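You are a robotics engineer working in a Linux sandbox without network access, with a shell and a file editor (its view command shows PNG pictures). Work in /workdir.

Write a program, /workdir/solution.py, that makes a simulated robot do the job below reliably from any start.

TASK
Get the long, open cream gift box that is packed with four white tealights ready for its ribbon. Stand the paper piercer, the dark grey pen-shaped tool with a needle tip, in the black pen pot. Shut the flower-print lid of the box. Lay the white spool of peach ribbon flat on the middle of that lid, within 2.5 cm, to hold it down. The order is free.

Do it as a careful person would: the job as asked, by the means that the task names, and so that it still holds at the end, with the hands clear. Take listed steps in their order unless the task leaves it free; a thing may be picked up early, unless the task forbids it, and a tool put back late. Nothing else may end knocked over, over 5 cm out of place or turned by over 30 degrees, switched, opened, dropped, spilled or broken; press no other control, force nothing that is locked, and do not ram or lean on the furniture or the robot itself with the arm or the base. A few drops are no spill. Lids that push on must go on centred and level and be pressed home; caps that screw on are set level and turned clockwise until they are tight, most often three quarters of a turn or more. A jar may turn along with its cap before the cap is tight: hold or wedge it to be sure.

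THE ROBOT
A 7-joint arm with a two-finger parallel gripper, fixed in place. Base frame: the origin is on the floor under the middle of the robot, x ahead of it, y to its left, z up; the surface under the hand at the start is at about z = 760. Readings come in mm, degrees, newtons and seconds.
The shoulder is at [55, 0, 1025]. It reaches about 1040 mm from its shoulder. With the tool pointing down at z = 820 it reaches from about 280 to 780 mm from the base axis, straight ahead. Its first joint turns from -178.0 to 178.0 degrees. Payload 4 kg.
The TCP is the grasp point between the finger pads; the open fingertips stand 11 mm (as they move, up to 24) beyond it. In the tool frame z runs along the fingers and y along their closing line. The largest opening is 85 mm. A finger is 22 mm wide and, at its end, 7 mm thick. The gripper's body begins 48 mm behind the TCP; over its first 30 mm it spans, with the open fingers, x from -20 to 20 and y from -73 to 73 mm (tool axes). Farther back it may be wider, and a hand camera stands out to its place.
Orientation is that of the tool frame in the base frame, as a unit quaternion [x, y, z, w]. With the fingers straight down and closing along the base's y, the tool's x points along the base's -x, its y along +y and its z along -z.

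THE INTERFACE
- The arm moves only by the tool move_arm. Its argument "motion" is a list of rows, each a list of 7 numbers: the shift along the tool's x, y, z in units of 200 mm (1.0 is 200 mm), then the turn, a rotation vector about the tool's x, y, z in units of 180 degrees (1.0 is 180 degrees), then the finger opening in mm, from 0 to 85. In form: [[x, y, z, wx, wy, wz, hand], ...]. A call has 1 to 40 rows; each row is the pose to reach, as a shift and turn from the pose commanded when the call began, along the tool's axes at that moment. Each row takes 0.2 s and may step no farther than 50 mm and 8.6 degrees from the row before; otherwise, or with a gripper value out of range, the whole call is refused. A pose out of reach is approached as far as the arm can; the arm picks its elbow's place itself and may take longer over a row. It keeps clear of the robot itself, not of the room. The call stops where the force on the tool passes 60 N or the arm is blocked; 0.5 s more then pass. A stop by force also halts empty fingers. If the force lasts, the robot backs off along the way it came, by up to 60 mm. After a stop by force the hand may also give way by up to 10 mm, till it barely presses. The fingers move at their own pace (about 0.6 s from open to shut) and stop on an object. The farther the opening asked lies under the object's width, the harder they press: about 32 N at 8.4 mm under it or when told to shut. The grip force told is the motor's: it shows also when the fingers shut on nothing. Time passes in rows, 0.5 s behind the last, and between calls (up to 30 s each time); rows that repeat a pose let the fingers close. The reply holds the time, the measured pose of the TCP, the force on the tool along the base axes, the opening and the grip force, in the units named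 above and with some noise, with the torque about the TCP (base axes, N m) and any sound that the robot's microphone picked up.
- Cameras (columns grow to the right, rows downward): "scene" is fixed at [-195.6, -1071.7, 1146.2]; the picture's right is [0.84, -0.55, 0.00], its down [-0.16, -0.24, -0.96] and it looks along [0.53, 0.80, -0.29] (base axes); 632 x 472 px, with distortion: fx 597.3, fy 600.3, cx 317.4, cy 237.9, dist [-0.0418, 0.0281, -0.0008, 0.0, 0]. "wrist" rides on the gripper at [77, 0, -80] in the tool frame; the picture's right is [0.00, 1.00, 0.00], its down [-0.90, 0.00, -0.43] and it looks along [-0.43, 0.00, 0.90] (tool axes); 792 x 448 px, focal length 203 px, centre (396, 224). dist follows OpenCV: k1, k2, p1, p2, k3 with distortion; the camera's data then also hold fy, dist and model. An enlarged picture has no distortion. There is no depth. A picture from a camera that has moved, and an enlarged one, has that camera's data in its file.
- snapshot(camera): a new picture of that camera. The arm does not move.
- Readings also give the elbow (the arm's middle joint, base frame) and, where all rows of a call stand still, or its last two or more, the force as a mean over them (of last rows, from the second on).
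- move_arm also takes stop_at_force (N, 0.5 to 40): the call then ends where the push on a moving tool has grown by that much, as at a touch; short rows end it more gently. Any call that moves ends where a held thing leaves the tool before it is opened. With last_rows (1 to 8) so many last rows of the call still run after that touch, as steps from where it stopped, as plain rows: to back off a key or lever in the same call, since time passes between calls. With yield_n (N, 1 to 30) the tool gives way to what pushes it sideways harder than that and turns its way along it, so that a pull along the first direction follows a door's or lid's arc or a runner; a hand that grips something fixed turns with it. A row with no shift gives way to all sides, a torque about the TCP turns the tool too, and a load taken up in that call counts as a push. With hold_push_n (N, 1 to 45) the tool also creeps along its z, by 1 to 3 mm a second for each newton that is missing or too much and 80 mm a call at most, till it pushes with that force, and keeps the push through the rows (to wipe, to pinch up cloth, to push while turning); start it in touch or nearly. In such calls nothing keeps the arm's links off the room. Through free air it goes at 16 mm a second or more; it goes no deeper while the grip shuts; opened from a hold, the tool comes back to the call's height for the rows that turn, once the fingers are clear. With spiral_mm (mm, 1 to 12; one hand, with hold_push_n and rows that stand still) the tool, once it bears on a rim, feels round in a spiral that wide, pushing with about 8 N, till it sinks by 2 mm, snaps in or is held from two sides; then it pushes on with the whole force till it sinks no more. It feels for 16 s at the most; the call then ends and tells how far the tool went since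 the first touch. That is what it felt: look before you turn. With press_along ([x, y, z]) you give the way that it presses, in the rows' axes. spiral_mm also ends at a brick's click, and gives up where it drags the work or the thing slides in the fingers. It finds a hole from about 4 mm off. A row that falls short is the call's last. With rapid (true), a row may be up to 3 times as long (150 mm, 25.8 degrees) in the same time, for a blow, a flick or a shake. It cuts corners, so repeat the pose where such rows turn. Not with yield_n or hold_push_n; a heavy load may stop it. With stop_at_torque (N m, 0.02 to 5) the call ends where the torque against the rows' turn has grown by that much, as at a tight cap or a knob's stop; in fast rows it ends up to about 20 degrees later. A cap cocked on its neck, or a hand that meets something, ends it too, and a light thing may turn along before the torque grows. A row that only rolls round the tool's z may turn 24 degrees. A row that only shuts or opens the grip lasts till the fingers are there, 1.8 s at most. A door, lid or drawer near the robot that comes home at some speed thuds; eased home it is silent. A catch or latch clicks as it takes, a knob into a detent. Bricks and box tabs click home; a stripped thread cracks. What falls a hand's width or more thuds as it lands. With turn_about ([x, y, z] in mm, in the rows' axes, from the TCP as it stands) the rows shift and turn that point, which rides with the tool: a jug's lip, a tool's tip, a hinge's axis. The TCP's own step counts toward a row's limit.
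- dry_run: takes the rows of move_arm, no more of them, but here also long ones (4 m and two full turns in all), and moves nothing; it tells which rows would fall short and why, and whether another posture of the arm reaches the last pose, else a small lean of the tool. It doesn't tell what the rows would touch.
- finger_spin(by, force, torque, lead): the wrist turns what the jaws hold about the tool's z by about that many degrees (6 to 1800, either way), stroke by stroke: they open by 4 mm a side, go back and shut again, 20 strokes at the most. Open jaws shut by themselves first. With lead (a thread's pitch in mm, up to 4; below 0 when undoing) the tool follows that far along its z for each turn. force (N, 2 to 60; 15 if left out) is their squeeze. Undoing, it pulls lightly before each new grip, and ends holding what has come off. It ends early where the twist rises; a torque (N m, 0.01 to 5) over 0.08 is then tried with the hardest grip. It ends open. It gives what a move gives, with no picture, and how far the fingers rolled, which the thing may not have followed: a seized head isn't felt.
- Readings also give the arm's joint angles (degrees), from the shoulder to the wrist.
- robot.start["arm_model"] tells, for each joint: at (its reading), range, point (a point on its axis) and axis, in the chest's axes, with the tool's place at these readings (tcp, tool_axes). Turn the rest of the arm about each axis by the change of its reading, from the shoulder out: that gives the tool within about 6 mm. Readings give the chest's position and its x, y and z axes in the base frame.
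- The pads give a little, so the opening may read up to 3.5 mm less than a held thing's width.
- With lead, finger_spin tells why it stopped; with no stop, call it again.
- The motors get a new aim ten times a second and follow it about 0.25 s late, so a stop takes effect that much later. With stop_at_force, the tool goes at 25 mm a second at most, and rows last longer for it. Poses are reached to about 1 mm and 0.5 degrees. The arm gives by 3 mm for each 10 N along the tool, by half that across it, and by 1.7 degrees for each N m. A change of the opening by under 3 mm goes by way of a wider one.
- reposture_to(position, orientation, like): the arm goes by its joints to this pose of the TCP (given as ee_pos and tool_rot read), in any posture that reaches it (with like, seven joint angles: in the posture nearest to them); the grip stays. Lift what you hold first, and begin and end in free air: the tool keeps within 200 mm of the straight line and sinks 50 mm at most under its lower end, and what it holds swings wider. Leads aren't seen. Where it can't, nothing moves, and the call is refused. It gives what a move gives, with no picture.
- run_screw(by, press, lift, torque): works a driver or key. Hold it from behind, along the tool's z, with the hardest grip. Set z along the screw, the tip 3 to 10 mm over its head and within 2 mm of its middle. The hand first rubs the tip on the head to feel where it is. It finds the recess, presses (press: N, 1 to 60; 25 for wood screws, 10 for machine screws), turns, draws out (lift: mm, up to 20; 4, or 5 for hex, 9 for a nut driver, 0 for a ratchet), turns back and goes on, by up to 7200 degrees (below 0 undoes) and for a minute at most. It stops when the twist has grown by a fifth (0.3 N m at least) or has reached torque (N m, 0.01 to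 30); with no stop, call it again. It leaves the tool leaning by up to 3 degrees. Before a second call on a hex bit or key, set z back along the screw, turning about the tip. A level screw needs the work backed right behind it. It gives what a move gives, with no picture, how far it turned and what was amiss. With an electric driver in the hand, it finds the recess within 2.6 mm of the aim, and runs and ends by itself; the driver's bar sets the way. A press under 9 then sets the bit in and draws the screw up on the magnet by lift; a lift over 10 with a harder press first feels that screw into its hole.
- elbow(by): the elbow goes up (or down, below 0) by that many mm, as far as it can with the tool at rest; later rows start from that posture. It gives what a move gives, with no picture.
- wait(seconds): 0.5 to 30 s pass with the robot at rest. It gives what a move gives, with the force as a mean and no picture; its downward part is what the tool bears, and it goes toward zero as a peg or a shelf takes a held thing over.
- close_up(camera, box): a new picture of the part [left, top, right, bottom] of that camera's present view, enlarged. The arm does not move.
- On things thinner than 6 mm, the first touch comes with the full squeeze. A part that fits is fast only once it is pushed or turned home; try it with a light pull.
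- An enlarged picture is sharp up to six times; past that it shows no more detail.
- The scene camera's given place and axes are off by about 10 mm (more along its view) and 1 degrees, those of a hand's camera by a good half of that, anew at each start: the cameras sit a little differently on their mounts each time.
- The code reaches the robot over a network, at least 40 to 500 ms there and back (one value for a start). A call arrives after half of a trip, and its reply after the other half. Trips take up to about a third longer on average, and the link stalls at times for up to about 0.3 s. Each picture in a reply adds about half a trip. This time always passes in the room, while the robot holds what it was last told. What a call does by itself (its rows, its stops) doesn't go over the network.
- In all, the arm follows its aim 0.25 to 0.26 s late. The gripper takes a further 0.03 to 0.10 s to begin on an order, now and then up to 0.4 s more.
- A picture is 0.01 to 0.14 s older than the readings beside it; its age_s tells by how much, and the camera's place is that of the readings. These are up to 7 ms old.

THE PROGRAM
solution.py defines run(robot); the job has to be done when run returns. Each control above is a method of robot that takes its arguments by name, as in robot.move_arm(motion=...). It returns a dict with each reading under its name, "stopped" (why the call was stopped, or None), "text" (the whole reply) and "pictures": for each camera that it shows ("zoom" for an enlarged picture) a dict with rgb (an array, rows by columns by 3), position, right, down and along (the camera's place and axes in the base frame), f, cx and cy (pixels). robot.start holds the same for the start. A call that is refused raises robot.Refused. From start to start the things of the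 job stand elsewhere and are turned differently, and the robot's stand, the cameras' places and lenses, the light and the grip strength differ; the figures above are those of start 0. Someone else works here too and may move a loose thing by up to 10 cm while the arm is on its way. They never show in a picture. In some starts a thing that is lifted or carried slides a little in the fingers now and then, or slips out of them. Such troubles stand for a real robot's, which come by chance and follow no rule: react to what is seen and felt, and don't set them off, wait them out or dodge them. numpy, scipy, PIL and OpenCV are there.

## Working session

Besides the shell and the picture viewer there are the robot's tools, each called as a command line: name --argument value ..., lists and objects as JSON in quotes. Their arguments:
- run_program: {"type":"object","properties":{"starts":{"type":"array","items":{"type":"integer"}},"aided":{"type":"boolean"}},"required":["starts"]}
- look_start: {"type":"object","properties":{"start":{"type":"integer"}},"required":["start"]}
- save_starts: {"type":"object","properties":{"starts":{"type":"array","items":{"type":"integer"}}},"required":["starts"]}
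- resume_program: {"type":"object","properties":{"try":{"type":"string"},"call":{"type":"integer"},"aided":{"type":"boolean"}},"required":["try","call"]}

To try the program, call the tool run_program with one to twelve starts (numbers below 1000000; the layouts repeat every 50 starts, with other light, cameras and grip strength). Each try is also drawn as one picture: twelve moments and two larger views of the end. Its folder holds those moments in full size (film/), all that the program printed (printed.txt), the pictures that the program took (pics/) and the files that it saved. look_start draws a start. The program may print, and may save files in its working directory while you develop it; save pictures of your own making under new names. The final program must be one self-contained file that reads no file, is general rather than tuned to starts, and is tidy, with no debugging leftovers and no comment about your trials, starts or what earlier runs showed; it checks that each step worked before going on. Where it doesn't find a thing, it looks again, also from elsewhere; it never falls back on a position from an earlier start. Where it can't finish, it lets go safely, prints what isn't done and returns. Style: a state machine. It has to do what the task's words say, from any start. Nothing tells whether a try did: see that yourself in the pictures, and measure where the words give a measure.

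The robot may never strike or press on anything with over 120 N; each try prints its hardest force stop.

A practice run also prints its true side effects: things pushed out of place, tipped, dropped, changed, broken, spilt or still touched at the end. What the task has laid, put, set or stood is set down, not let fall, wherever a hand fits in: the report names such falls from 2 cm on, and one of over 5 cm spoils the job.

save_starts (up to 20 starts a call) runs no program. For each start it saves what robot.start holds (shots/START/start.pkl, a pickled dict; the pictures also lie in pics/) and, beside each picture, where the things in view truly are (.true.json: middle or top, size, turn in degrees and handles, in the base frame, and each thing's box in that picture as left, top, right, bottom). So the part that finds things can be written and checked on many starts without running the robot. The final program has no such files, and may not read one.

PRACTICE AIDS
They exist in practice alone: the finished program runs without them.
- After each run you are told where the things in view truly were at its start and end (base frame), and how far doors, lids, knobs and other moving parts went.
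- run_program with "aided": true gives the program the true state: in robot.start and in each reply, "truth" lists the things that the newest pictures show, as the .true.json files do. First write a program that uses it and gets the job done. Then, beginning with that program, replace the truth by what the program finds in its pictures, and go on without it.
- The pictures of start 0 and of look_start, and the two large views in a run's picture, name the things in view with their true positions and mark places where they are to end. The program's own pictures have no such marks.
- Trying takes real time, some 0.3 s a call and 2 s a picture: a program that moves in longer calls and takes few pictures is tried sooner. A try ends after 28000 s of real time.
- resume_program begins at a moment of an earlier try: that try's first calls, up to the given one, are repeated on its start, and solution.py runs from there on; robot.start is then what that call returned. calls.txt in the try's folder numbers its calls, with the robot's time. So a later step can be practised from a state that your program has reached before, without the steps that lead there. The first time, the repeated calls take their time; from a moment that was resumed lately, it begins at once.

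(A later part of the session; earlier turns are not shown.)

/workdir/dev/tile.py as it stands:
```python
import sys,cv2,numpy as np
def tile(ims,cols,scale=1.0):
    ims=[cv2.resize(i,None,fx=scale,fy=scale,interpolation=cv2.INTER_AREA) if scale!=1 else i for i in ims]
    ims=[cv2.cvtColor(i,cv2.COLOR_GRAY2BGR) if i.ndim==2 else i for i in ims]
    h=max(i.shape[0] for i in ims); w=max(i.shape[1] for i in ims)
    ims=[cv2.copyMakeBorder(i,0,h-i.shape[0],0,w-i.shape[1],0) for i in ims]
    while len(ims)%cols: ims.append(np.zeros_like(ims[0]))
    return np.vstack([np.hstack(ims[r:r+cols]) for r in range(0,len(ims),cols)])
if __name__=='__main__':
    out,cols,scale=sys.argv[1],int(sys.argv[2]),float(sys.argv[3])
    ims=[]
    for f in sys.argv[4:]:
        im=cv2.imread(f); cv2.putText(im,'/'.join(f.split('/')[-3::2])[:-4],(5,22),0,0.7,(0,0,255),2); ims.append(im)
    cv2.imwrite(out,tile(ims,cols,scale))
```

```bash
cd /workdir && cat src/5_pot.py src/6_plan.py
```

```text
# --------------------------------------------------------------------------
# A way between the pens
# --------------------------------------------------------------------------

def backdrop_mask(view, near):
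    """Where a picture shows the pale table or the wooden floor, also through the pot's mesh."""
    hue, saturation, value = cv2.split(cv2.cvtColor(cv2.GaussianBlur(view.colour, (0, 0), 0.7), cv2.COLOR_RGB2HSV))
    pale = (saturation < 0.28) & (value > 0.42)
    wooden = (abs(hue - 28) < 12) & (saturation < 0.62) & (value > 0.3)
    wire = np.ones((int(1.1 * view.focal / norm(near - view.place)) * 2 + 1,) * 2, np.uint8)
    mask = cv2.morphologyEx((pale | wooden).astype(np.uint8), cv2.MORPH_CLOSE, wire)
    return cv2.morphologyEx(mask, cv2.MORPH_OPEN, wire).astype(np.float32)


def solid_voxels(views, voxels):
    """Where something stands: there all views see one and the same colour, and no backdrop."""
    middle = voxels.mean(axis=(0, 1, 2))
    tints, things, seen = [], [], 0
    for view in views:
        colour = view.blurred(view.colour, middle, 2.0)
        tints.append(view.sample(colour / (colour.sum(axis=2, keepdims=True) + 0.15), voxels)[0])
        backdrop, in_sight = view.sample(backdrop_mask(view, middle), voxels)
        things.append((1 - backdrop) * in_sight)
        seen = seen + in_sight
    tints, things = np.array(tints), np.array(things)
    agreeing = np.max([thing * np.sum(things * np.exp(-(norm(tints - tint) / 0.12) ** 2), axis=0)
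                       for tint, thing in zip(tints, things)], axis=0)
    solidity = (agreeing - 0.5 * (seen - things.sum(axis=0))) / np.maximum(seen, 4)
    solid = ndimage.gaussian_filter(solidity, (1.6, 0.7, 0.7), mode="nearest") > 0.42
    return ndimage.binary_opening(solid, np.ones((3, 2, 2)))


@dataclass
class Pen:
    """A stick in the pot, measured from the middle of the pot's foot."""
    top: np.ndarray
    lean: np.ndarray    # its run for each mm of height
    radius: float


def find_pens(views, pot, cell=1.5):
    """The pens' parts over the rim are sought in columns that fan out as leaning pens do.

    Only a thick pen stands free of the rim. A ballpoint's bright button does not show.
    """
    apex = 150.0
    heights = np.arange(POT_HEIGHT + 12, PENS_HEIGHT + 2, 2.0)
    columns = grid(np.zeros(3), 54, cell)
    voxels = np.array([columns * (z + apex) / (POT_HEIGHT + apex) + UP * z for z in heights])
    solid = solid_voxels(views, voxels + pot)
    taken, pens = solid[3:].any(axis=0), []
    while taken.any():
        depth = ndimage.gaussian_filter(ndimage.distance_transform_edt(taken) * cell, 0.7) * taken
        peak = np.unravel_index(depth.argmax(), depth.shape)
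        from_peak = norm(columns - columns[peak])
        points = voxels[solid & (from_peak < depth[peak] + 3)]
        taken &= from_peak > depth[peak] + 5
        if len(points) < 25:
            continue
        middle, height = points.mean(axis=0), points[:, 2].max()
        off_rim = norm(middle[:2]) < POT_RADIUS - 15
        if off_rim and depth[peak] <= 5.8 and any(norm(pen.top[:2]) < POT_RADIUS - 15 for pen in pens):
            continue
        thick = off_rim or depth[peak] > 5.8
        usual_lean = UP if thick else (middle + UP * apex) / (middle[2] + apex)
        rises = points[:, 2] - middle[2]
        lean = (rises @ (points - middle) / len(points) + 300 * usual_lean) / (rises.var() + 300)
        radius, to_top = (9.5, -5) if thick else (4.0, 2) if height > 155 else (5.3, 12)
        pens.append(Pen(middle + lean * (height + to_top - middle[2]), lean, radius))
    return pens


class PotRoom:
    """How much room the pens and the wall leave on the way down to each millimetre of the pot."""
    HALF, HEIGHT = 90, 220

    def __init__(self, pot, pens):
        self.pot = pot
        flat = grid(np.zeros(3), self.HALF, 1).astype(np.float32)
        self.room = np.empty((self.HEIGHT, *flat.shape[:2]), np.float32)
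        for z in range(self.HEIGHT):
            room = np.hypot(norm(flat) - POT_RADIUS + 1, max(z - POT_HEIGHT + 2, 0)) - 2
            for pen in pens:
                over = z - (pen.top[2] - 0.6 * pen.radius)
                beside = apart(flat, pen.top + pen.lean * min(z - pen.top[2], 0))
                room = np.minimum(room, np.hypot(beside, max(over, 0)) - pen.radius)
            self.room[z] = room
        self.room = np.minimum.accumulate(self.room[::-1])[::-1]

    def at(self, offsets):
        """The room at those offsets from the middle of the pot's foot."""
        cells = np.rint(offsets).astype(np.int32) + [self.HALF, self.HALF, 0]
        x, y, z = np.moveaxis(np.clip(cells, 0, np.array(self.room.shape[::-1]) - 1), -1, 0)
        return self.room[z, y, x]


@dataclass(frozen=True)
class BackGrip:
    """The lying piercer taken near its back end, with the fingers leaning toward its needle."""
    tilt: float

    @property
    def along(self):
        return np.array([np.cos(np.radians(self.tilt)), 0.0, np.sin(np.radians(self.tilt))])

    def point(self, from_needle):
        """Places on the held piercer's axis, in tool axes."""
        above = np.cross([0.0, 1.0, 0.0], self.along)
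        pinch = np.array([-11.0, 0.0, finger_reach(2 * PIERCER_RADIUS)]) + above * (PIERCER_RADIUS - 0.5)
        return pinch + np.multiply.outer(PIERCER_LENGTH - BACK_HOLD - np.asarray(from_needle), self.along)

    def pose(self, piercer):
        axes = attitude(piercer.heading, self.tilt)
        pinch = piercer.foot - level(piercer.heading) * (BARREL_LENGTH / 2 - BACK_HOLD)
        return fingertip_pose(pinch, axes, ROUND_PIERCER, -11), axes

    def raising(self, position, heading):
        """Poses that lift the piercer a little and set the hand upright, the needle low over the table."""
        attitudes = [attitude(heading, tilt) for tilt in (self.tilt, *np.linspace(self.tilt, 0, 11))]
        lifts = [10] + [20 + ((attitudes[0] - axes) @ self.point(0))[2] for axes in attitudes[1:]]
        return [(position + UP * lift, axes) for lift, axes in zip(lifts, attitudes)]


@dataclass
class Insertion:
    """The needle's place and the tool's axes as the fingers let go; they come from straight above."""
    grip: BackGrip
    needle: np.ndarray
    axes: np.ndarray
    room: float

    @property
    def position(self):
        return self.needle - self.axes @ self.grip.point(0)

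    @property
    def hover(self):
        return self.position + UP * (TABLE + OVER_PENS - self.needle[2]), self.axes


def plan_insertions(arm, pens, grips):
    """Ways into the pot, the best first: clear of the pens, deep, and near the rim it will lean on."""
    hand = hand_points(LET_GO)
    hand = hand[hand[:, 2] > -85]
    stations = np.arange(0.0, PIERCER_LENGTH, 4.0)
    radii = np.concatenate([np.zeros(len(hand)), np.interp(stations, [0, 21, 22, 45], [0.5, 0.5, 3, 5]) - 2])
    gaps = np.arange(NEEDLE_GAP - 3, 0, -4)
    spots = np.array([(x, y, POT_FLOOR + z) for x, y, z in product(range(-12, 13, 3), range(-12, 13, 3), gaps)
                      if np.hypot(x, y) <= 12], np.float32)
    plans = []
    for grip, heading, lean in product(grips, range(0, 360, 10), (0, 3, 6, 10)):
        axes = attitude(heading, grip.tilt - 90 + lean)
        position = pens.pot - axes @ grip.point(0)
        strain = max(arm.strain(position + UP * z, axes) for z in (POT_FLOOR + 15, 100, OVER_PENS))
        if strain == np.inf:
            continue
        offsets = ((np.vstack([hand, grip.point(stations)]) - grip.point(0)) @ axes.T).astype(np.float32)
        near = pens.at(offsets + UP * 15) < 22
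        room = (pens.at(offsets[near] + spots[:, None]) - radii[near]).min(axis=1)
        toward_rim = -spots @ level(heading) if lean > 0 else -norm(spots[:, :2])
        merit = np.minimum(room, PEN_CLEARANCE) - 0.05 * spots[:, 2] + 0.03 * toward_rim - 0.2 * strain
        best = merit.argmax()
        plan = Insertion(grip, pens.pot + spots[best], axes, room[best])
        if arm.strain(*plan.hover) < np.inf:
            plans.append((merit[best], plan))
    return [plan for _, plan in sorted(plans, key=lambda entry: -entry[0])]


# --------------------------------------------------------------------------
# Choosing grips
# --------------------------------------------------------------------------

def placed_hand(pose, opening):
    """Points of the hand and of the wrist's underside at that pose."""
    position, axes = pose
    wrist = HAND_SPHERES[2:, :3] @ axes.T - np.outer(HAND_SPHERES[2:, 3], UP)
    return np.vstack([hand_points(opening)[::3] @ axes.T, wrist]) + position


def cheapest(options, what):
    """Of (cost, option) pairs, the option with the least finite cost."""
    cost, option = min(options, key=lambda entry: entry[0], default=(np.inf, None))
    if cost == np.inf:
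        raise Setback(f"there is no way to {what}")
    return option


def plan_lid_push(arm, box, hinge_side):
    """Poses for the shut fingertips: down behind the open lid, then round its hinge onto the box."""
    back = level(hinge_side)
    hinge = box.foot + back * BOX_WIDTH / 2 + UP * BOX_HEIGHT
    places = [hinge + back * 36 + UP * 70, hinge + back * 36 + UP * 24]
    for angle in np.radians(np.arange(115, 4, -5)):
        places.append(hinge + 30 * (UP * np.sin(angle) - back * np.cos(angle)) + back * np.sin(angle) + UP * np.cos(angle))
    options = []
    for (side, tilt), shift in product([(180, 0), *product([0], range(0, 41, 5))], (0, -25, 25, -50, 50)):
        axes, aside = attitude(hinge_side + side, tilt), level(hinge_side + 90) * shift
        poses = [(fingertip_pose(place + aside, axes, 0, 11 if side else -11), axes) for place in places]
        options.append((arm.effort(poses[::4], 0) + (tilt / 20) ** 2 + side / 180 + abs(shift) / 15, poses))
    return cheapest(options, "reach the lid")


def plan_top_grip(arm, table, piercer, failed):
    """A pose with the fingers on both sides of the barrel, clear of its neighbours."""
    options = []
    for shift, side, tilt in product(range(-24, 33, 8), (0, 180), range(-30, 51, 5)):
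        axes = attitude(piercer.heading + side, tilt)
        spot = piercer.foot + level(piercer.heading) * shift
        position = fingertip_pose(spot, axes, ROUND_PIERCER, -np.clip(tilt, -11, 11))
        cost = (arm.effort([(position, axes), (position + UP * 50, axes)], ROUND_PIERCER) + (tilt / 25) ** 2
                + abs(shift) / 30 + table.crowding(placed_hand((position, axes), ROUND_PIERCER), -3) / 2
                + 3 * sum(apart(position, place) < 14 for place in failed))
        options.append((cost, (position, axes)))
    return cheapest(options, "reach the piercer")


def back_grip_cost(arm, table, insertion, piercer, margin):
    """How awkward it is to take the piercer by its back end as it lies, and to bring it over the pot."""
    grip = insertion.grip
    position, axes = grip.pose(piercer)
    body = grip.point(np.arange(0, PIERCER_LENGTH, 20.0)) @ axes.T + position
    if table.crowding(np.vstack([body, placed_hand((position, axes), ROUND_PIERCER)]), margin) > 0:
        return np.inf
    raising = grip.raising(position, piercer.heading)
    cost = arm.effort([(position, axes), (position + UP * 50, axes), *raising[3::4]], ROUND_PIERCER, 5 + margin)
    if cost == np.inf:
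        return cost
    return cost + max(arm.strain(*pose) for pose in arm.route(raising[-1], insertion.hover))


def moved_along(pose, before, after):
    """The tool's pose when the thing in its grip has gone from one place to another."""
    spin = turn(UP, after.heading - before.heading)
    return after.foot + spin @ (pose[0] - before.foot), spin @ pose[1]


def plan_staging(arm, table, insertion, piercer, top_grip):
    """A bare place for the piercer, and a heading there, at which its back end can be taken."""
    spots = table.points[::7, ::7].reshape(-1, 3)
    spots = spots[(table.room(spots) > 50) & (apart(spots, arm.pot) > 150) & (apart(spots, arm.pot) < 480)]
    rough = []
    for spot, heading in product(spots, range(0, 360, 15)):
        if table.room(spot + np.outer([-190, -130, -65, 80], level(heading))).min() > 35:
            staged = Sighting(PIERCER, at_height(spot, TABLE), heading)
            cost = (arm.strain(*insertion.grip.pose(staged)) + arm.strain(*moved_along(top_grip, piercer, staged))
                    + apart(spot, piercer.foot) / 300 + apart(spot, arm.pot) / 400 - min(table.room(spot), 130) / 100)
            if cost < np.inf:
                rough.append((cost, staged))
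    options = []
    for cost, staged in sorted(rough, key=lambda entry: entry[0]):
        laying = moved_along(top_grip, piercer, staged)
        cost += arm.effort([laying], ROUND_PIERCER, 45)
        if cost < np.inf:
            cost += back_grip_cost(arm, table, insertion, staged, 25)
        if cost < np.inf:
            way = arm.route(top_grip, laying, top_grip[0][2] + CLUTTER_HEIGHT)
            cost += max(arm.strain(*pose) + (pose[0][2] - TABLE) / 60 for pose in way)
        if cost < np.inf:
            options.append((cost, staged))
        if len(options) == 25:
            break
    return cheapest(options, "lay the piercer ready")


@dataclass(frozen=True)
class SpoolGrip:
    """The lying spool taken across its rim."""
    heading: float
    tilt: float

    def pose(self, foot, spin=0.0):
        """The fingertips' lowest corners level with that foot, the pads beside its middle."""
        axes, edge = attitude(self.heading + spin, self.tilt), min(self.tilt / 2, 7)
        return fingertip_pose(foot, axes, OPEN, -edge) + UP * np.sin(np.radians(self.tilt)) * (11 - edge), axes

    def entry(self, foot):
        """The open fingers barely span the spool, so they come down behind its middle and slide in."""
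        return self.pose(foot - level(self.heading) * 28 + UP * 7)


@dataclass
class Winding:
    """A clockwise turn that frees the spool from the pad's edge.

    It winds the ribbon in while a finger swings round and wedges the pad off. Rolling along
    the edge at first, and drawing away from it later, keeps the pad from being shoved far.
    """
    sweep: float
    roll: np.ndarray
    draw: np.ndarray

    def shift(self, angle):
        return self.roll * min(angle / 60, 1) + self.draw * np.clip((angle - 45) / 45, 0, 1)

    def poses(self, grip, foot, step):
        return [grip.pose(foot + self.shift(angle), -angle) for angle in [*np.arange(step, self.sweep, step), self.sweep]]


def away_from_pad(pad, spool, margin):
    """The way off the pad's edge if that may be caught between the spool's flanges, else None."""
    if spool.foot[2] > TABLE + PAD_HEIGHT or not 0 < beyond_pad(pad, spool.foot) < SPOOL_RADIUS + margin:
        return None
    return level(max(range(0, 360, 2), key=lambda heading: beyond_pad(pad, spool.foot + level(heading))))


def layings(arm, tilt, box):
    """Grips of that tilt over the lid, and their costs; the fingers had best be beside the box."""
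    for heading in range(0, 360, 10):
        grip = SpoolGrip(heading, tilt)
        yield (arm.effort([grip.pose(box.foot + UP * BOX_HEIGHT)], OPEN, 0)
               - (level(heading) @ level(box.heading)) ** 2), grip


class SpoolPlanner:
    """Chooses how to take the spool, given what lies round it and where it has to go."""
    TILTS = range(0, 56, 5)

    def __init__(self, arm, table, pad, spool, box, failed):
        self.arm, self.table, self.pad, self.foot, self.failed = arm, table, pad, spool.foot, failed
        self.laying_costs = {tilt: min(cost for cost, _ in layings(arm, tilt, box)) for tilt in self.TILTS}

    def crowding(self, poses):
        return max(self.table.crowding(placed_hand(pose, OPEN), -3) for pose in poses)

    def grip_cost(self, grip):
        """How awkward a grip is, and how near it brings the fingers to the spool's neighbours and the pad's edge."""
        poses = [grip.entry(self.foot), grip.pose(self.foot)]
        cost = (self.arm.effort([*poses, grip.entry(self.foot + UP * 45)], OPEN)
                + self.laying_costs[grip.tilt] + (grip.tilt / 25) ** 2)
        if cost == np.inf:
            return cost
        fingertips = self.foot + np.outer([-46, 46], level(grip.heading + 90))
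        on_pad = self.foot[2] < TABLE + 3 and beyond_pad(self.pad, fingertips).min() < 15
        return (cost + self.crowding(poses) / 2 + 10 * on_pad
                + 4 * sum(abs(wrap(grip.heading - other.heading)) < 25 for other in self.failed))

    def plain_grip(self):
        grips = [SpoolGrip(heading, tilt) for heading, tilt in product(range(0, 360, 10), self.TILTS)]
        return cheapest([(self.grip_cost(grip), grip) for grip in grips], "reach the spool")

    def grip_and_winding(self, away):
        """A grip, skewed from the way off the pad, and a turn that brings a finger far round to the edge."""
        options = []
        for side, skew, tilt in product((0, 180), (18, 0, -18, 50, 90), self.TILTS):
            grip = SpoolGrip(bearing(away) + side + skew, tilt)
            grip_cost = self.grip_cost(grip)
            longest = wrap(grip.heading - self.arm.outward(self.foot)) + WRIST_TURN
            for end, roll, draw in product((120, 100, 80, 70, 62, 56, 50, 40), (25, 12, 0), (8, 0)):
                winding = Winding(skew + end, np.cross(away, UP) * roll, away * draw)
                cost = grip_cost if winding.sweep < longest else np.inf
                if cost < np.inf:
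                    cost += self.arm.effort(winding.poses(grip, self.foot, 90), OPEN)
                if cost < np.inf:
                    cost += (self.crowding(winding.poses(grip, self.foot, 20))
                             + self.table.crowding(ring(self.foot + winding.shift(90), SPOOL_RADIUS), -3)) / 3
                    cost += (140 - winding.sweep) / 20 + max(70 - end, 0) / 3 + (25 - roll) / 20 + (8 - draw) / 30
                options.append((cost, (grip, winding)))
        return cheapest(options, "free the spool from the pad")


def plan_draw(arm, grip, away):
    """Poses that draw the raised spool far off the pad's edge; the hand may lean further to gain reach."""
    heading, options = bearing(arm.axes[:, 1]) + 90, []
    for length, veer, swing, lean in product(range(20, 161, 20), (0, -20, 20), range(0, 91, 15), range(0, 31, 10)):
        end = (arm.position + level(bearing(away) + veer) * length,
               attitude(heading + swing, min(grip.tilt + lean, 70)))
        cost = arm.effort([end], OPEN)
        if cost < np.inf:
            cost += arm.effort(arm.leg(arm.pose, end, 60, 30), OPEN)
        options.append((cost / 2 + (160 - length) / 20 + (veer / 18) ** 2 + swing / 60 + lean / 20, end))
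    return arm.leg(arm.pose, cheapest(options, "draw the ribbon out"), 5)


def plan_lid_view(arm, grip, box):
    """A pose beside the box from which the camera sees both its ends past the held spool."""
    options = []
    for heading in range(0, 360, 10):
        pose = SpoolGrip(heading, max(grip.tilt, 25)).pose(box.foot + UP * (BOX_HEIGHT + 45) - level(heading) * 120)
        options.append((arm.effort([pose], OPEN) + 3 * (level(heading) @ level(box.heading)) ** 4, pose))
    return cheapest(options, "see the lid")


def plan_laying(arm, grip, box):
    return cheapest([(cost + (angle_between(arm.axes, attitude(turned.heading, turned.tilt)) / 120) ** 2, turned)
                     for cost, turned in layings(arm, grip.tilt, box)], "bring the spool over the lid")
```

```bash
cd /workdir && cat src/7_job.py
```

```text
# --------------------------------------------------------------------------
# The state machine
# --------------------------------------------------------------------------

SURVEY = "surveying the table"
LID = "shutting the lid"
PIERCER_IN_POT = "standing the piercer in the pot"
SPOOL_ON_LID = "laying the spool on the lid"
PATIENCE = {SURVEY: 4, LID: 6, PIERCER_IN_POT: 16, SPOOL_ON_LID: 10}


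def needle_end(piercer, views):
    """How clearly the needle shows, and the heading of the end at which it does."""
    return max((needle_evidence(views, piercer, heading), heading)
               for heading in (piercer.heading, piercer.heading + 180))


def is_piercer(sighting, views):
    return sighting.likeness > 0.85 or (sighting.likeness > PIERCER.enough and needle_end(sighting, views)[0] > 0.045)


def is_spool(sighting, views):
    return sighting.likeness > 0.6 or ribbon_share(views, sighting) > 0.12


class Job:
    """Each state is a method that returns the next one. A setback leads to `recover`."""

    def __init__(self, robot):
        self.robot = robot
        self.arm = Arm(robot)
        self.eye = Eye(robot, self.arm)
        self.scout = Scout(self.arm, self.eye)
        self.step, self.done, self.setbacks = SURVEY, set(), Counter()
        self.box = self.piercer = self.spool = None
        self.hinge_side = None
        self.whole_table = self.nearby = None
        self.insertion = self.spool_grip = None
        self.just_shifted = self.left_over_pot = False
        self.in_hand = None         # the look of what is held, and the pose at which it was taken
        self.failed_pinches, self.failed_insertions, self.failed_spool_grips = [], [], []

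    def run(self):
        state = self.choose_step
        while state and self.setbacks.total() <= sum(PATIENCE.values()):
            try:
                state = state()
            except (Setback, self.robot.Refused) as trouble:
                print(f"While {self.step}: {trouble}.")
                self.setbacks[self.step] += 1
                state = self.recover
        undone = [step for step in (LID, PIERCER_IN_POT, SPOOL_ON_LID) if step not in self.done]
        print(f"Not done: {'; '.join(undone)}." if undone else "The box is ready for its ribbon.")

    # ---- between the steps

    def choose_step(self):
        """The first step that is still to do, has what it needs, and has not been given up."""
        for step, needs, state in ((SURVEY, set(), self.survey),
                                   (LID, {SURVEY}, self.shut_lid),
                                   (PIERCER_IN_POT, {SURVEY}, self.measure_pot),
                                   (SPOOL_ON_LID, {LID}, self.find_spool)):
            if step not in self.done and needs <= self.done and self.setbacks[step] < PATIENCE[step]:
                self.step = step
                return state
        return self.withdraw

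    def step_done(self):
        self.done.add(self.step)
        return self.choose_step

    def recover(self):
        """Put back whatever is still held, or note where it was lost, and clear the hand."""
        arm = self.arm
        if self.in_hand:
            look, (position, axes) = self.in_hand
            if arm.holding and apart(arm.position, position) + angle_between(arm.axes, axes) > 5:
                arm.follow(arm.route(arm.pose, (position + UP * CLUTTER_HEIGHT, axes), step=25))
            if arm.holding:
                arm.touch(position - UP * 5, axes, force=5, step=4)
            self.scout.places[look.name] = at_height(arm.position, TABLE + 3)
        self.release(OPEN if arm.opening > ROUND_PIERCER else ROUND_PIERCER, UP * 50)
        self.just_shifted = False
        arm.unwind()
        return self.choose_step

    def withdraw(self):
        self.arm.unwind()

    def release(self, opening, retreat):
        self.arm.fingers(opening)
        self.in_hand, self.arm.load = None, np.zeros((0, 4))
        self.arm.move(self.arm.position + retreat, step=7)
        self.arm.opening = OPEN

    def confirm_place(self, sighting, half, least_likeness, along, across):
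        """A last look, from right where the hand is, that the thing is still within those bounds."""
        view = self.eye.picture(ring(sighting.foot + UP * sighting.look.height, half))
        seen = refine(sighting, [view])
        if seen.likeness < least_likeness or np.any(abs(sighting.offsets(seen.foot)[:2]) > [along, across]):
            raise Setback(f"the {sighting.look.name} is no longer where it was")

    # ---- getting to know the table

    def survey(self):
        """Picture the table, learn the camera's seat over the box, and find the pad and the pot."""
        arm, eye, scout = self.arm, self.eye, self.scout
        scout.survey()
        box, overview = max(((search(OPEN_BOX, [view], *scout.area, 3.0)[0], view) for view in scout.overviews),
                            key=lambda pair: pair[0].likeness)
        out = arm.outward(box.foot)
        views = [eye.look(box.foot, UP * 330 + level(out + side) * 80 - level(out) * 40, 200, turned)
                 for turned, side in ((70, -100), (0, 180), (-70, 100))]
        if not eye.calibrate([overview, *views], box.foot):
            raise Setback("the pictures do not agree")
        scout.find_pad(box.foot)
        self.find_pot()
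        return self.step_done

    def find_pot(self, half=90.0):
        self.arm.pot = None
        pot, views = self.scout.locate(POT_RIM, half=half)
        self.arm.pot = at_height(pot.foot, TABLE)
        return views

    # ---- the lid

    def lid_is_shut(self):
        """Find the box and the side of its hinge, and tell whether the lid lies flat on it."""
        box, views = self.scout.locate(OPEN_BOX, SHUT_BOX)
        sides = (box.heading + 90, box.heading - 90)
        if box.look is OPEN_BOX:
            self.eye.calibrate(views, box.foot)
            box = refine(box, views)
            self.hinge_side = max(sides, key=lambda side: lid_evidence(views, box, side))
        else:
            known = self.arm.outward(box.foot) if self.hinge_side is None else self.hinge_side
            self.hinge_side = min(sides, key=lambda side: abs(wrap(side - known)))
        self.box = self.scout.settled(box, BOX_HEIGHT)
        return box.look is SHUT_BOX and box.foot[2] < self.box.foot[2] + 4

    def shut_lid(self):
        if self.lid_is_shut():
            return self.step_done
        arm = self.arm
        hover, behind, *arc = plan_lid_push(arm, self.box, self.hinge_side)
        arm.opening = 0
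        arm.travel(*hover)
        if arm.touch(*behind, step=5):
            raise Setback("something is in the way behind the lid")
        arm.follow(arc, stop_at_force=5)
        arm.touch(arm.position - UP * 8, step=1.5)
        self.release(0, UP * 50)
        return self.check_lid

    def check_lid(self):
        if not self.lid_is_shut():
            raise Setback("the lid is not shut")
        return self.step_done

    # ---- the piercer

    def measure_pot(self):
        """See the pens from several sides, and choose a way between them."""
        if self.insertion is None:
            arm = self.arm
            views = self.find_pot()[:1]
            out, middle = arm.outward(arm.pot), arm.pot + UP * 115
            views += [self.eye.look(middle, UP * 200 + level(out + side) * 150, 90) for side in range(110, 251, 35)]
            arm.pot = at_height(refine(Sighting(POT_RIM, arm.pot, 0.0), views).foot, TABLE)
            plans = plan_insertions(arm, PotRoom(arm.pot, find_pens(views, arm.pot)), (BackGrip(60), BackGrip(50)))
            self.insertion = cheapest(
                [(rank + 1000 * sum(angle_between(plan.axes, axes) < 25 for axes in self.failed_insertions), plan)
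                 for rank, plan in enumerate(plans)], "reach into the pot")
        return self.find_piercer

    def find_piercer(self):
        """Find it, and decide whether it can be taken by its back end as it lies."""
        arm, scout = self.arm, self.scout
        try:
            piercer, views = scout.locate(PIERCER, half=110, confirm=is_piercer)
        except Setback:
            if self.left_over_pot:
                print("The piercer left the fingers over the pot and lies nowhere on the table.")
                return self.step_done
            raise
        self.left_over_pot = False
        evidence, heading = needle_end(piercer, views)
        piercer = self.piercer = scout.settled(replace(piercer, heading=heading), 4)
        self.nearby = TableMap(views, piercer.foot, 130, 2.0, 0.16)
        self.nearby.mark(bare=beside_piercer(piercer, self.nearby.points) < 16)
        table = self.whole_table = TableMap(scout.overviews, *scout.area, 4.0, 0.09)
        table.mark(bare=beside_piercer(piercer, table.points) < 22, taken=beyond_pad(scout.pad, table.points) < 0)
        if evidence > 0.02 and back_grip_cost(arm, table, self.insertion, piercer, 10) < np.inf:
            return self.take_piercer
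        if self.just_shifted:
            raise Setback("the piercer does not lie ready")
        return self.shift_piercer

    def pinch_piercer(self, position, axes):
        arm = self.arm
        arm.opening = ROUND_PIERCER
        arm.travel(position + UP * 45, axes, TABLE + 130)
        self.confirm_place(self.piercer, 80, 0.7 * self.piercer.likeness, along=9, across=4.5)
        if not arm.touch(position + UP * 10, step=5):
            arm.touch(position - UP * 7)
        if arm.position[2] > position[2] + 6:
            self.failed_pinches.append(position)
            raise Setback("something is in the way of the fingers")
        if not 7 < arm.fingers(0) < 13:
            self.failed_pinches.append(position)
            raise Setback("the fingers missed the piercer")
        self.in_hand = PIERCER, arm.pose

    def shift_piercer(self):
        """Take it from above, and lay it where the hand can come at its back end."""
        arm = self.arm
        top_grip = plan_top_grip(arm, self.nearby, self.piercer, self.failed_pinches)
        staged = plan_staging(arm, self.whole_table, self.insertion, self.piercer, top_grip)
        self.pinch_piercer(*top_grip)
        ends = self.piercer.foot + np.outer([-45, 0, 60], level(self.piercer.heading))
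        arm.load = np.column_stack([(ends - arm.position) @ arm.axes, [18] * 3])
        position, axes = moved_along(top_grip, self.piercer, staged)
        arm.carry(arm.route(arm.pose, (position + UP * 20, axes), arm.position[2] + CLUTTER_HEIGHT - 4, 25))
        arm.touch(position - UP * 7)
        self.scout.places[PIERCER.name] = at_height(staged.foot, TABLE)
        self.release(ROUND_PIERCER, UP * 50)
        self.just_shifted = True
        return self.find_piercer

    def piercer_mark(self):
        """How far from the fingers the piercer's dark section seems to end; any slip changes that."""
        position, axes = self.arm.pose
        axis = self.insertion.grip.point(np.arange(85.0, -20.0, -1.0)) @ axes.T + position
        return slip_mark(self.eye.picture(axis), axis, axes[:, 1])

    def take_piercer(self):
        """Take it by its back end and bring it upright over the pot."""
        arm, grip = self.arm, self.insertion.grip
        self.pinch_piercer(*grip.pose(self.piercer))
        arm.load = np.array([(*grip.point(0), 8), (*grip.point(60), 10)])
        mark = self.piercer_mark()
        raising = grip.raising(arm.position, self.piercer.heading)
        for poses in (raising, arm.route(raising[-1], self.insertion.hover, step=25)):
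            arm.carry(poses)
            if abs(self.piercer_mark() - mark) > 6:
                raise Setback("the piercer has slid in the fingers")
        self.left_over_pot = True
        return self.stand_piercer

    def stand_piercer(self):
        """Lower it between the pens as far as the hand fits in, and let go."""
        arm, pot = self.arm, Sighting(POT_RIM, self.arm.pot, 0.0)
        plan, self.insertion = self.insertion, None
        try:
            self.confirm_place(pot, 70, 0.33, along=5, across=5)
            if arm.touch(plan.position + UP * 15, plan.axes, step=4) or arm.touch(plan.position, plan.axes, step=1.5):
                arm.move(arm.position + UP * 3)
            if not arm.holding:
                raise Setback("what was held slipped out")
            if plan.needle[2] + arm.position[2] - plan.position[2] > TABLE + POT_FLOOR + NEEDLE_GAP + 2:
                self.failed_insertions.append(plan.axes)
                raise Setback("the pens are in the way")
            self.confirm_place(pot, 65, 0.2, along=12, across=12)
        except Setback:
            arm.move(at_height(arm.position, plan.hover[0][2]), step=10)
            arm.pot = None
            raise
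        self.release(LET_GO, UP * 90)
        return self.check_pot

    def check_pot(self):
        """The pot must stand upright, and no piercer may lie beside it."""
        views = self.find_pot(half=130)
        stray = refine(search(PIERCER, views, self.arm.pot, 110, 2.0)[0], views)
        if is_piercer(stray, views):
            self.scout.places[PIERCER.name] = stray.foot
            raise Setback("the piercer lies outside the pot")
        return self.step_done

    # ---- the spool

    def find_spool(self):
        scout = self.scout
        if self.arm.pot is None:
            self.find_pot()
        self.arm.unwind()
        scout.find_pad(scout.pad.foot)
        spool, views = scout.locate(SPOOL, half=135, confirm=is_spool)
        self.spool = scout.settled(spool, 5)
        self.nearby = TableMap(views, spool.foot, 140, 2.0, 0.16)
        self.nearby.mark(bare=apart(self.nearby.points, spool.foot) < SPOOL_RADIUS + 9)
        return self.take_spool

    def grasp_spool(self, grip):
        """Close the fingers on it; tell where its foot is, seen from the hand's true place."""
        arm, spool = self.arm, self.spool
        entry, axes = grip.entry(spool.foot)
        position = grip.pose(spool.foot)[0]
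        arm.travel(entry + UP * 45, axes, TABLE + 110)
        self.confirm_place(spool, 70, 0.65 * spool.likeness, along=4.5, across=4.5)
        self.spool_grip = grip
        self.failed_spool_grips.append(grip)
        if arm.touch(entry, step=5) and arm.position[2] > entry[2] + 2:
            raise Setback("something is in the way of the fingers")
        arm.touch(at_height(position, entry[2]), force=8, step=4)
        arm.touch(position - UP * 2, step=1.5)
        arm.move(at_height(position, arm.position[2] + 1))
        if not 79 < arm.fingers(ON_SPOOL) < 84.5:
            raise Setback("the fingers missed the spool")
        self.in_hand = SPOOL, arm.pose
        arm.load = np.array([(*(spool.foot + UP * 6 - arm.position) @ arm.axes, SPOOL_RADIUS)])
        return spool.foot + arm.position - position

    def take_spool(self):
        """Take it, free it if it lies against the pad, and feel that it comes up alone."""
        arm, pad, failed = self.arm, self.scout.pad, self.failed_spool_grips
        planner = SpoolPlanner(arm, self.nearby, pad, self.spool, self.box, failed)
        away = away_from_pad(pad, self.spool, 2 + 2 * len(failed))
        if away is None:
            self.grasp_spool(planner.plain_grip())
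        else:
            grip, winding = planner.grip_and_winding(away)
            freed = arm.follow(winding.poses(grip, self.grasp_spool(grip), 3), stop_at_force=20)
            self.in_hand = SPOOL, arm.pose
            if not freed:
                raise Setback("the spool does not come off the pad's edge")
        arm.carry(arm.leg(arm.pose, (arm.position + UP * 22, arm.axes), 5))
        if arm.weight() > 2.4:
            arm.move(*self.in_hand[1], step=5)
            raise Setback("the pad comes up with the spool")
        arm.carry(arm.leg(arm.pose, (arm.position + UP * (CLUTTER_HEIGHT - 18), arm.axes), 10))
        if away is not None:
            arm.follow(plan_draw(arm, self.spool_grip, away), stop_at_force=8)
        failed.pop()
        return self.bring_spool

    def bring_spool(self):
        """Carry it beside the box, and see once more where that stands."""
        arm, box = self.arm, self.box
        arm.carry(arm.route(arm.pose, plan_lid_view(arm, self.spool_grip, box), step=25))
        rim = ring(np.zeros(3), SPOOL_RADIUS + 4)
        held = arm.load[0, :3] + np.vstack([rim + UP * 9, rim - UP * 9]) @ attitude(0, self.spool_grip.tilt)
        view = self.eye.picture(ring(box.foot + UP * BOX_HEIGHT, 135), [held])
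        seen = max((refine(replace(box, foot=foot), [view]) for foot in grid(box.foot, 32, 16).reshape(-1, 3)),
                   key=lambda sighting: sighting.likeness - apart(sighting.foot, box.foot) / 700)
        if seen.likeness < SHUT_BOX.enough:
            self.done.discard(LID)
            raise Setback("the shut box is no longer where it was")
        self.box = seen
        return self.lay_spool

    def lay_spool(self):
        """Lower it onto the middle of the lid by touch."""
        arm, box = self.arm, self.box
        grip, lid = plan_laying(arm, self.spool_grip, box), box.foot + UP * BOX_HEIGHT
        position, axes = grip.pose(lid)
        arm.carry(arm.route(arm.pose, (position + UP * 18, axes), arm.position[2], 20))
        if not arm.touch(position - UP * 9) or arm.position[2] > position[2] + 14:
            arm.move(position + UP * 30)
            raise Setback("the spool does not meet the lid")
        self.scout.places.update({SPOOL.name: lid, SHUT_BOX.name: box.foot})
        self.release(OPEN, (UP - level(grip.heading)) * 25)
        return self.check_spool

    def check_spool(self):
        """The spool must lie on the middle of the lid, and the lid flat on the box."""
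        spool, views = self.scout.locate(SPOOL, half=125, confirm=is_spool)
        box = refine(search(BOX_ENDS, views, self.box.foot, 45, 2.0)[0], views)
        if box.likeness < BOX_ENDS.enough:
            raise Setback("the shut lid does not show under the spool")
        along, across, height = box.offsets(spool.foot)
        if abs(along) > 15 or abs(across) > 10 or abs(height - BOX_HEIGHT) > 9:
            raise Setback("the spool is not on the middle of the lid")
        return self.step_done


def run(robot):
    Job(robot).run()
```

```bash
cd /workdir && ls runs/037_start25 runs/037_start25/film; cat runs/037_start25/printed.txt | head -30; cat dev/data.py dev/off.py dev/tr.sh; grep -c . runs/037_start25/calls.txt; ls runs | tail -12
```

```text
runs/037_start25:
calls.txt
film
film.png
log.pkl
pics
printed.txt
solution.py
trace.txt

runs/037_start25/film:
00_0s.png
01_30s.png
02_71s.png
03_108s.png
04_146s.png
05_185s.png
06_244s.png
07_305s.png
08_387s.png
09_514s.png
10_641s.png
11_762s.png
While standing the piercer in the pot: the paper piercer was not found.
While standing the piercer in the pot: the paper piercer was not found.
While standing the piercer in the pot: the paper piercer was not found.
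The box is ready for its ribbon.
import pickle,sys,cv2,numpy as np
sys.path.insert(0,'/workdir/dev')
from tile import tile
def load(run):
    d=pickle.load(open(f'/workdir/runs/{run}/log.pkl','rb'))
    for e in d['log']:
        e['pic']['rgb']=cv2.imdecode(e['pic']['rgb'],1)
    return d
def show(name,ims,cols,scale=1.0):
    ims=[np.clip(i*200,0,255).astype(np.uint8) if i.dtype!=np.uint8 else i for i in ims]
    ims=[i[...,::-1].copy() if i.ndim==3 else i for i in ims]
    cv2.imwrite(f'/workdir/view/{name}.png',tile(ims,cols,scale))
if __name__=='__main__':
    d=load(sys.argv[1]); tags=sys.argv[4:]
    ims=[]
    for e in d['log']:
        if not tags or e['tag'] in tags or str(e['n']) in tags:
            im=e['pic']['rgb'].copy(); cv2.putText(im,f"{e['n']} {e['tag']}",(5,25),0,0.9,(255,0,0),2); ims.append(im)
    show('a',ims,int(sys.argv[2]),float(sys.argv[3]))
"""offline access to the logged pictures through the program's own classes"""
import sys,glob,pickle,types,numpy as np,cv2,os
sys.path.insert(0,'/workdir/dev')
from data import load,show
SRC=sorted(f for f in glob.glob('/workdir/src/*.py') if os.path.basename(f)[0] in '1234567')
exec(compile(''.join(open(f).read() for f in SRC),'sol','exec'),globals())
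RUNS=['008_start3','008_start4']+['009_start%d'%i for i in (0,1,2,5,6,10,12,16,20,27,29)]+['012_start%d'%i for i in (0,7,8,9,11,13,14,15)]
class Fake:
    def __init__(s,start): s.start=start
def session(run):
    d=load(run); r=Fake(d['start']); arm=Arm(r); eye=Eye(r,arm)
    def views(*tags):
        out=[]
        for e in d['log']:
            if e['tag'] in tags and e['camera']=='wrist':
                v=View(eye,e['pic'],min(e['width'],OPEN)); v.e=e; out.append(v)
        return out
    return d,arm,eye,views
np.set_printoptions(suppress=True,precision=2,linewidth=200)
def calibrated(run,k=1):
    d,arm,eye,views=session(run); s=pickle.load(open('/tmp/cal.pkl','rb'))[run][k]
    eye.shift,eye.twist,eye.doubt=s[:3],turn(s[3:],1),0.04
    return d,arm,eye,views
def patch(c,yaw,hx,hy,cell):
    u,v=np.meshgrid(np.arange(-hx,hx+cell/2,cell),np.arange(-hy,hy+cell/2,cell))
    return np.asarray(c,float)+u[...,None]*level(yaw)+v[...,None]*level(yaw+90)
def truth(v,what):
    k=v.e['known']
    if what in('box','shut'):
        l=k['flowered gift box lid']; back=np.cross(l['axis'],UP); back/=norm(back); return Sighting(OPEN_BOX if what=='box' else SHUT_BOX,np.array(l['pivot'])-back*20-UP*20,bearing(back),1)
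    if what=='piercer':
        t=k['paper piercer']; n=level(t['yaw']+180); return Sighting(PIERCER,np.array(t['centre'])-n*11-UP*5,bearing(n),1)
    if what=='spool':
        t=k['peach ribbon spool']; return Sighting(SPOOL,np.array(t['centre'])-UP*6.3,0,1)
    t=k['pen pot']; return Sighting(POT_RIM,at_height(t.get('centre',t.get('top')),760),0,1)
def new_session(run):
    d=load(run); r=Fake(d['start']); arm=Arm(r); eye=Eye(r,arm)
    eye.shift,eye.twist=d['log'][-1]['seat']; eye.doubt=0.04
    def views(*tags):
        out=[]
        for e in d['log']:
            if e['tag'] in tags or e['n'] in tags:
                v=View(eye,e['pic'],min(e['width'],OPEN)); v.e=e; out.append(v)
        return out
    return d,arm,eye,views
def true_pens(yaw):
    """pens in the pot's foot frame, from the true list of start 4"""
    out=[]
    for ang,r,zc,top,rad,lean in ((242,32.5,89,175,4,7),(302,29.7,75,146,5.3,7),(358,28.3,75,146,5.3,7),(60,32,89,175,4,6.5),(118,27.8,75,146,5.3,7),(174,16,71,139,9.5,0)):
        l=level(ang+yaw)*np.tan(np.radians(lean))+UP
        out.append(Pen(level(ang+yaw)*r+UP*zc+l*(top-zc),l,rad))
    return out
#!/bin/sh
# short view of a trace: states, setbacks, stops, results
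cut -c1-${W:-150} /workdir/runs/$1/trace.txt | grep -v ' pic$' | grep -E "${2:-^--|^!!|REFUSED|refine|plan_|weight|slip_mark|needle_end|calibrate|away}"
339
036_start13
036_start17
036_start18
036_start19
036_start21
036_start22
037_start13
037_start18
037_start21
037_start24
037_start25
037_start26
```

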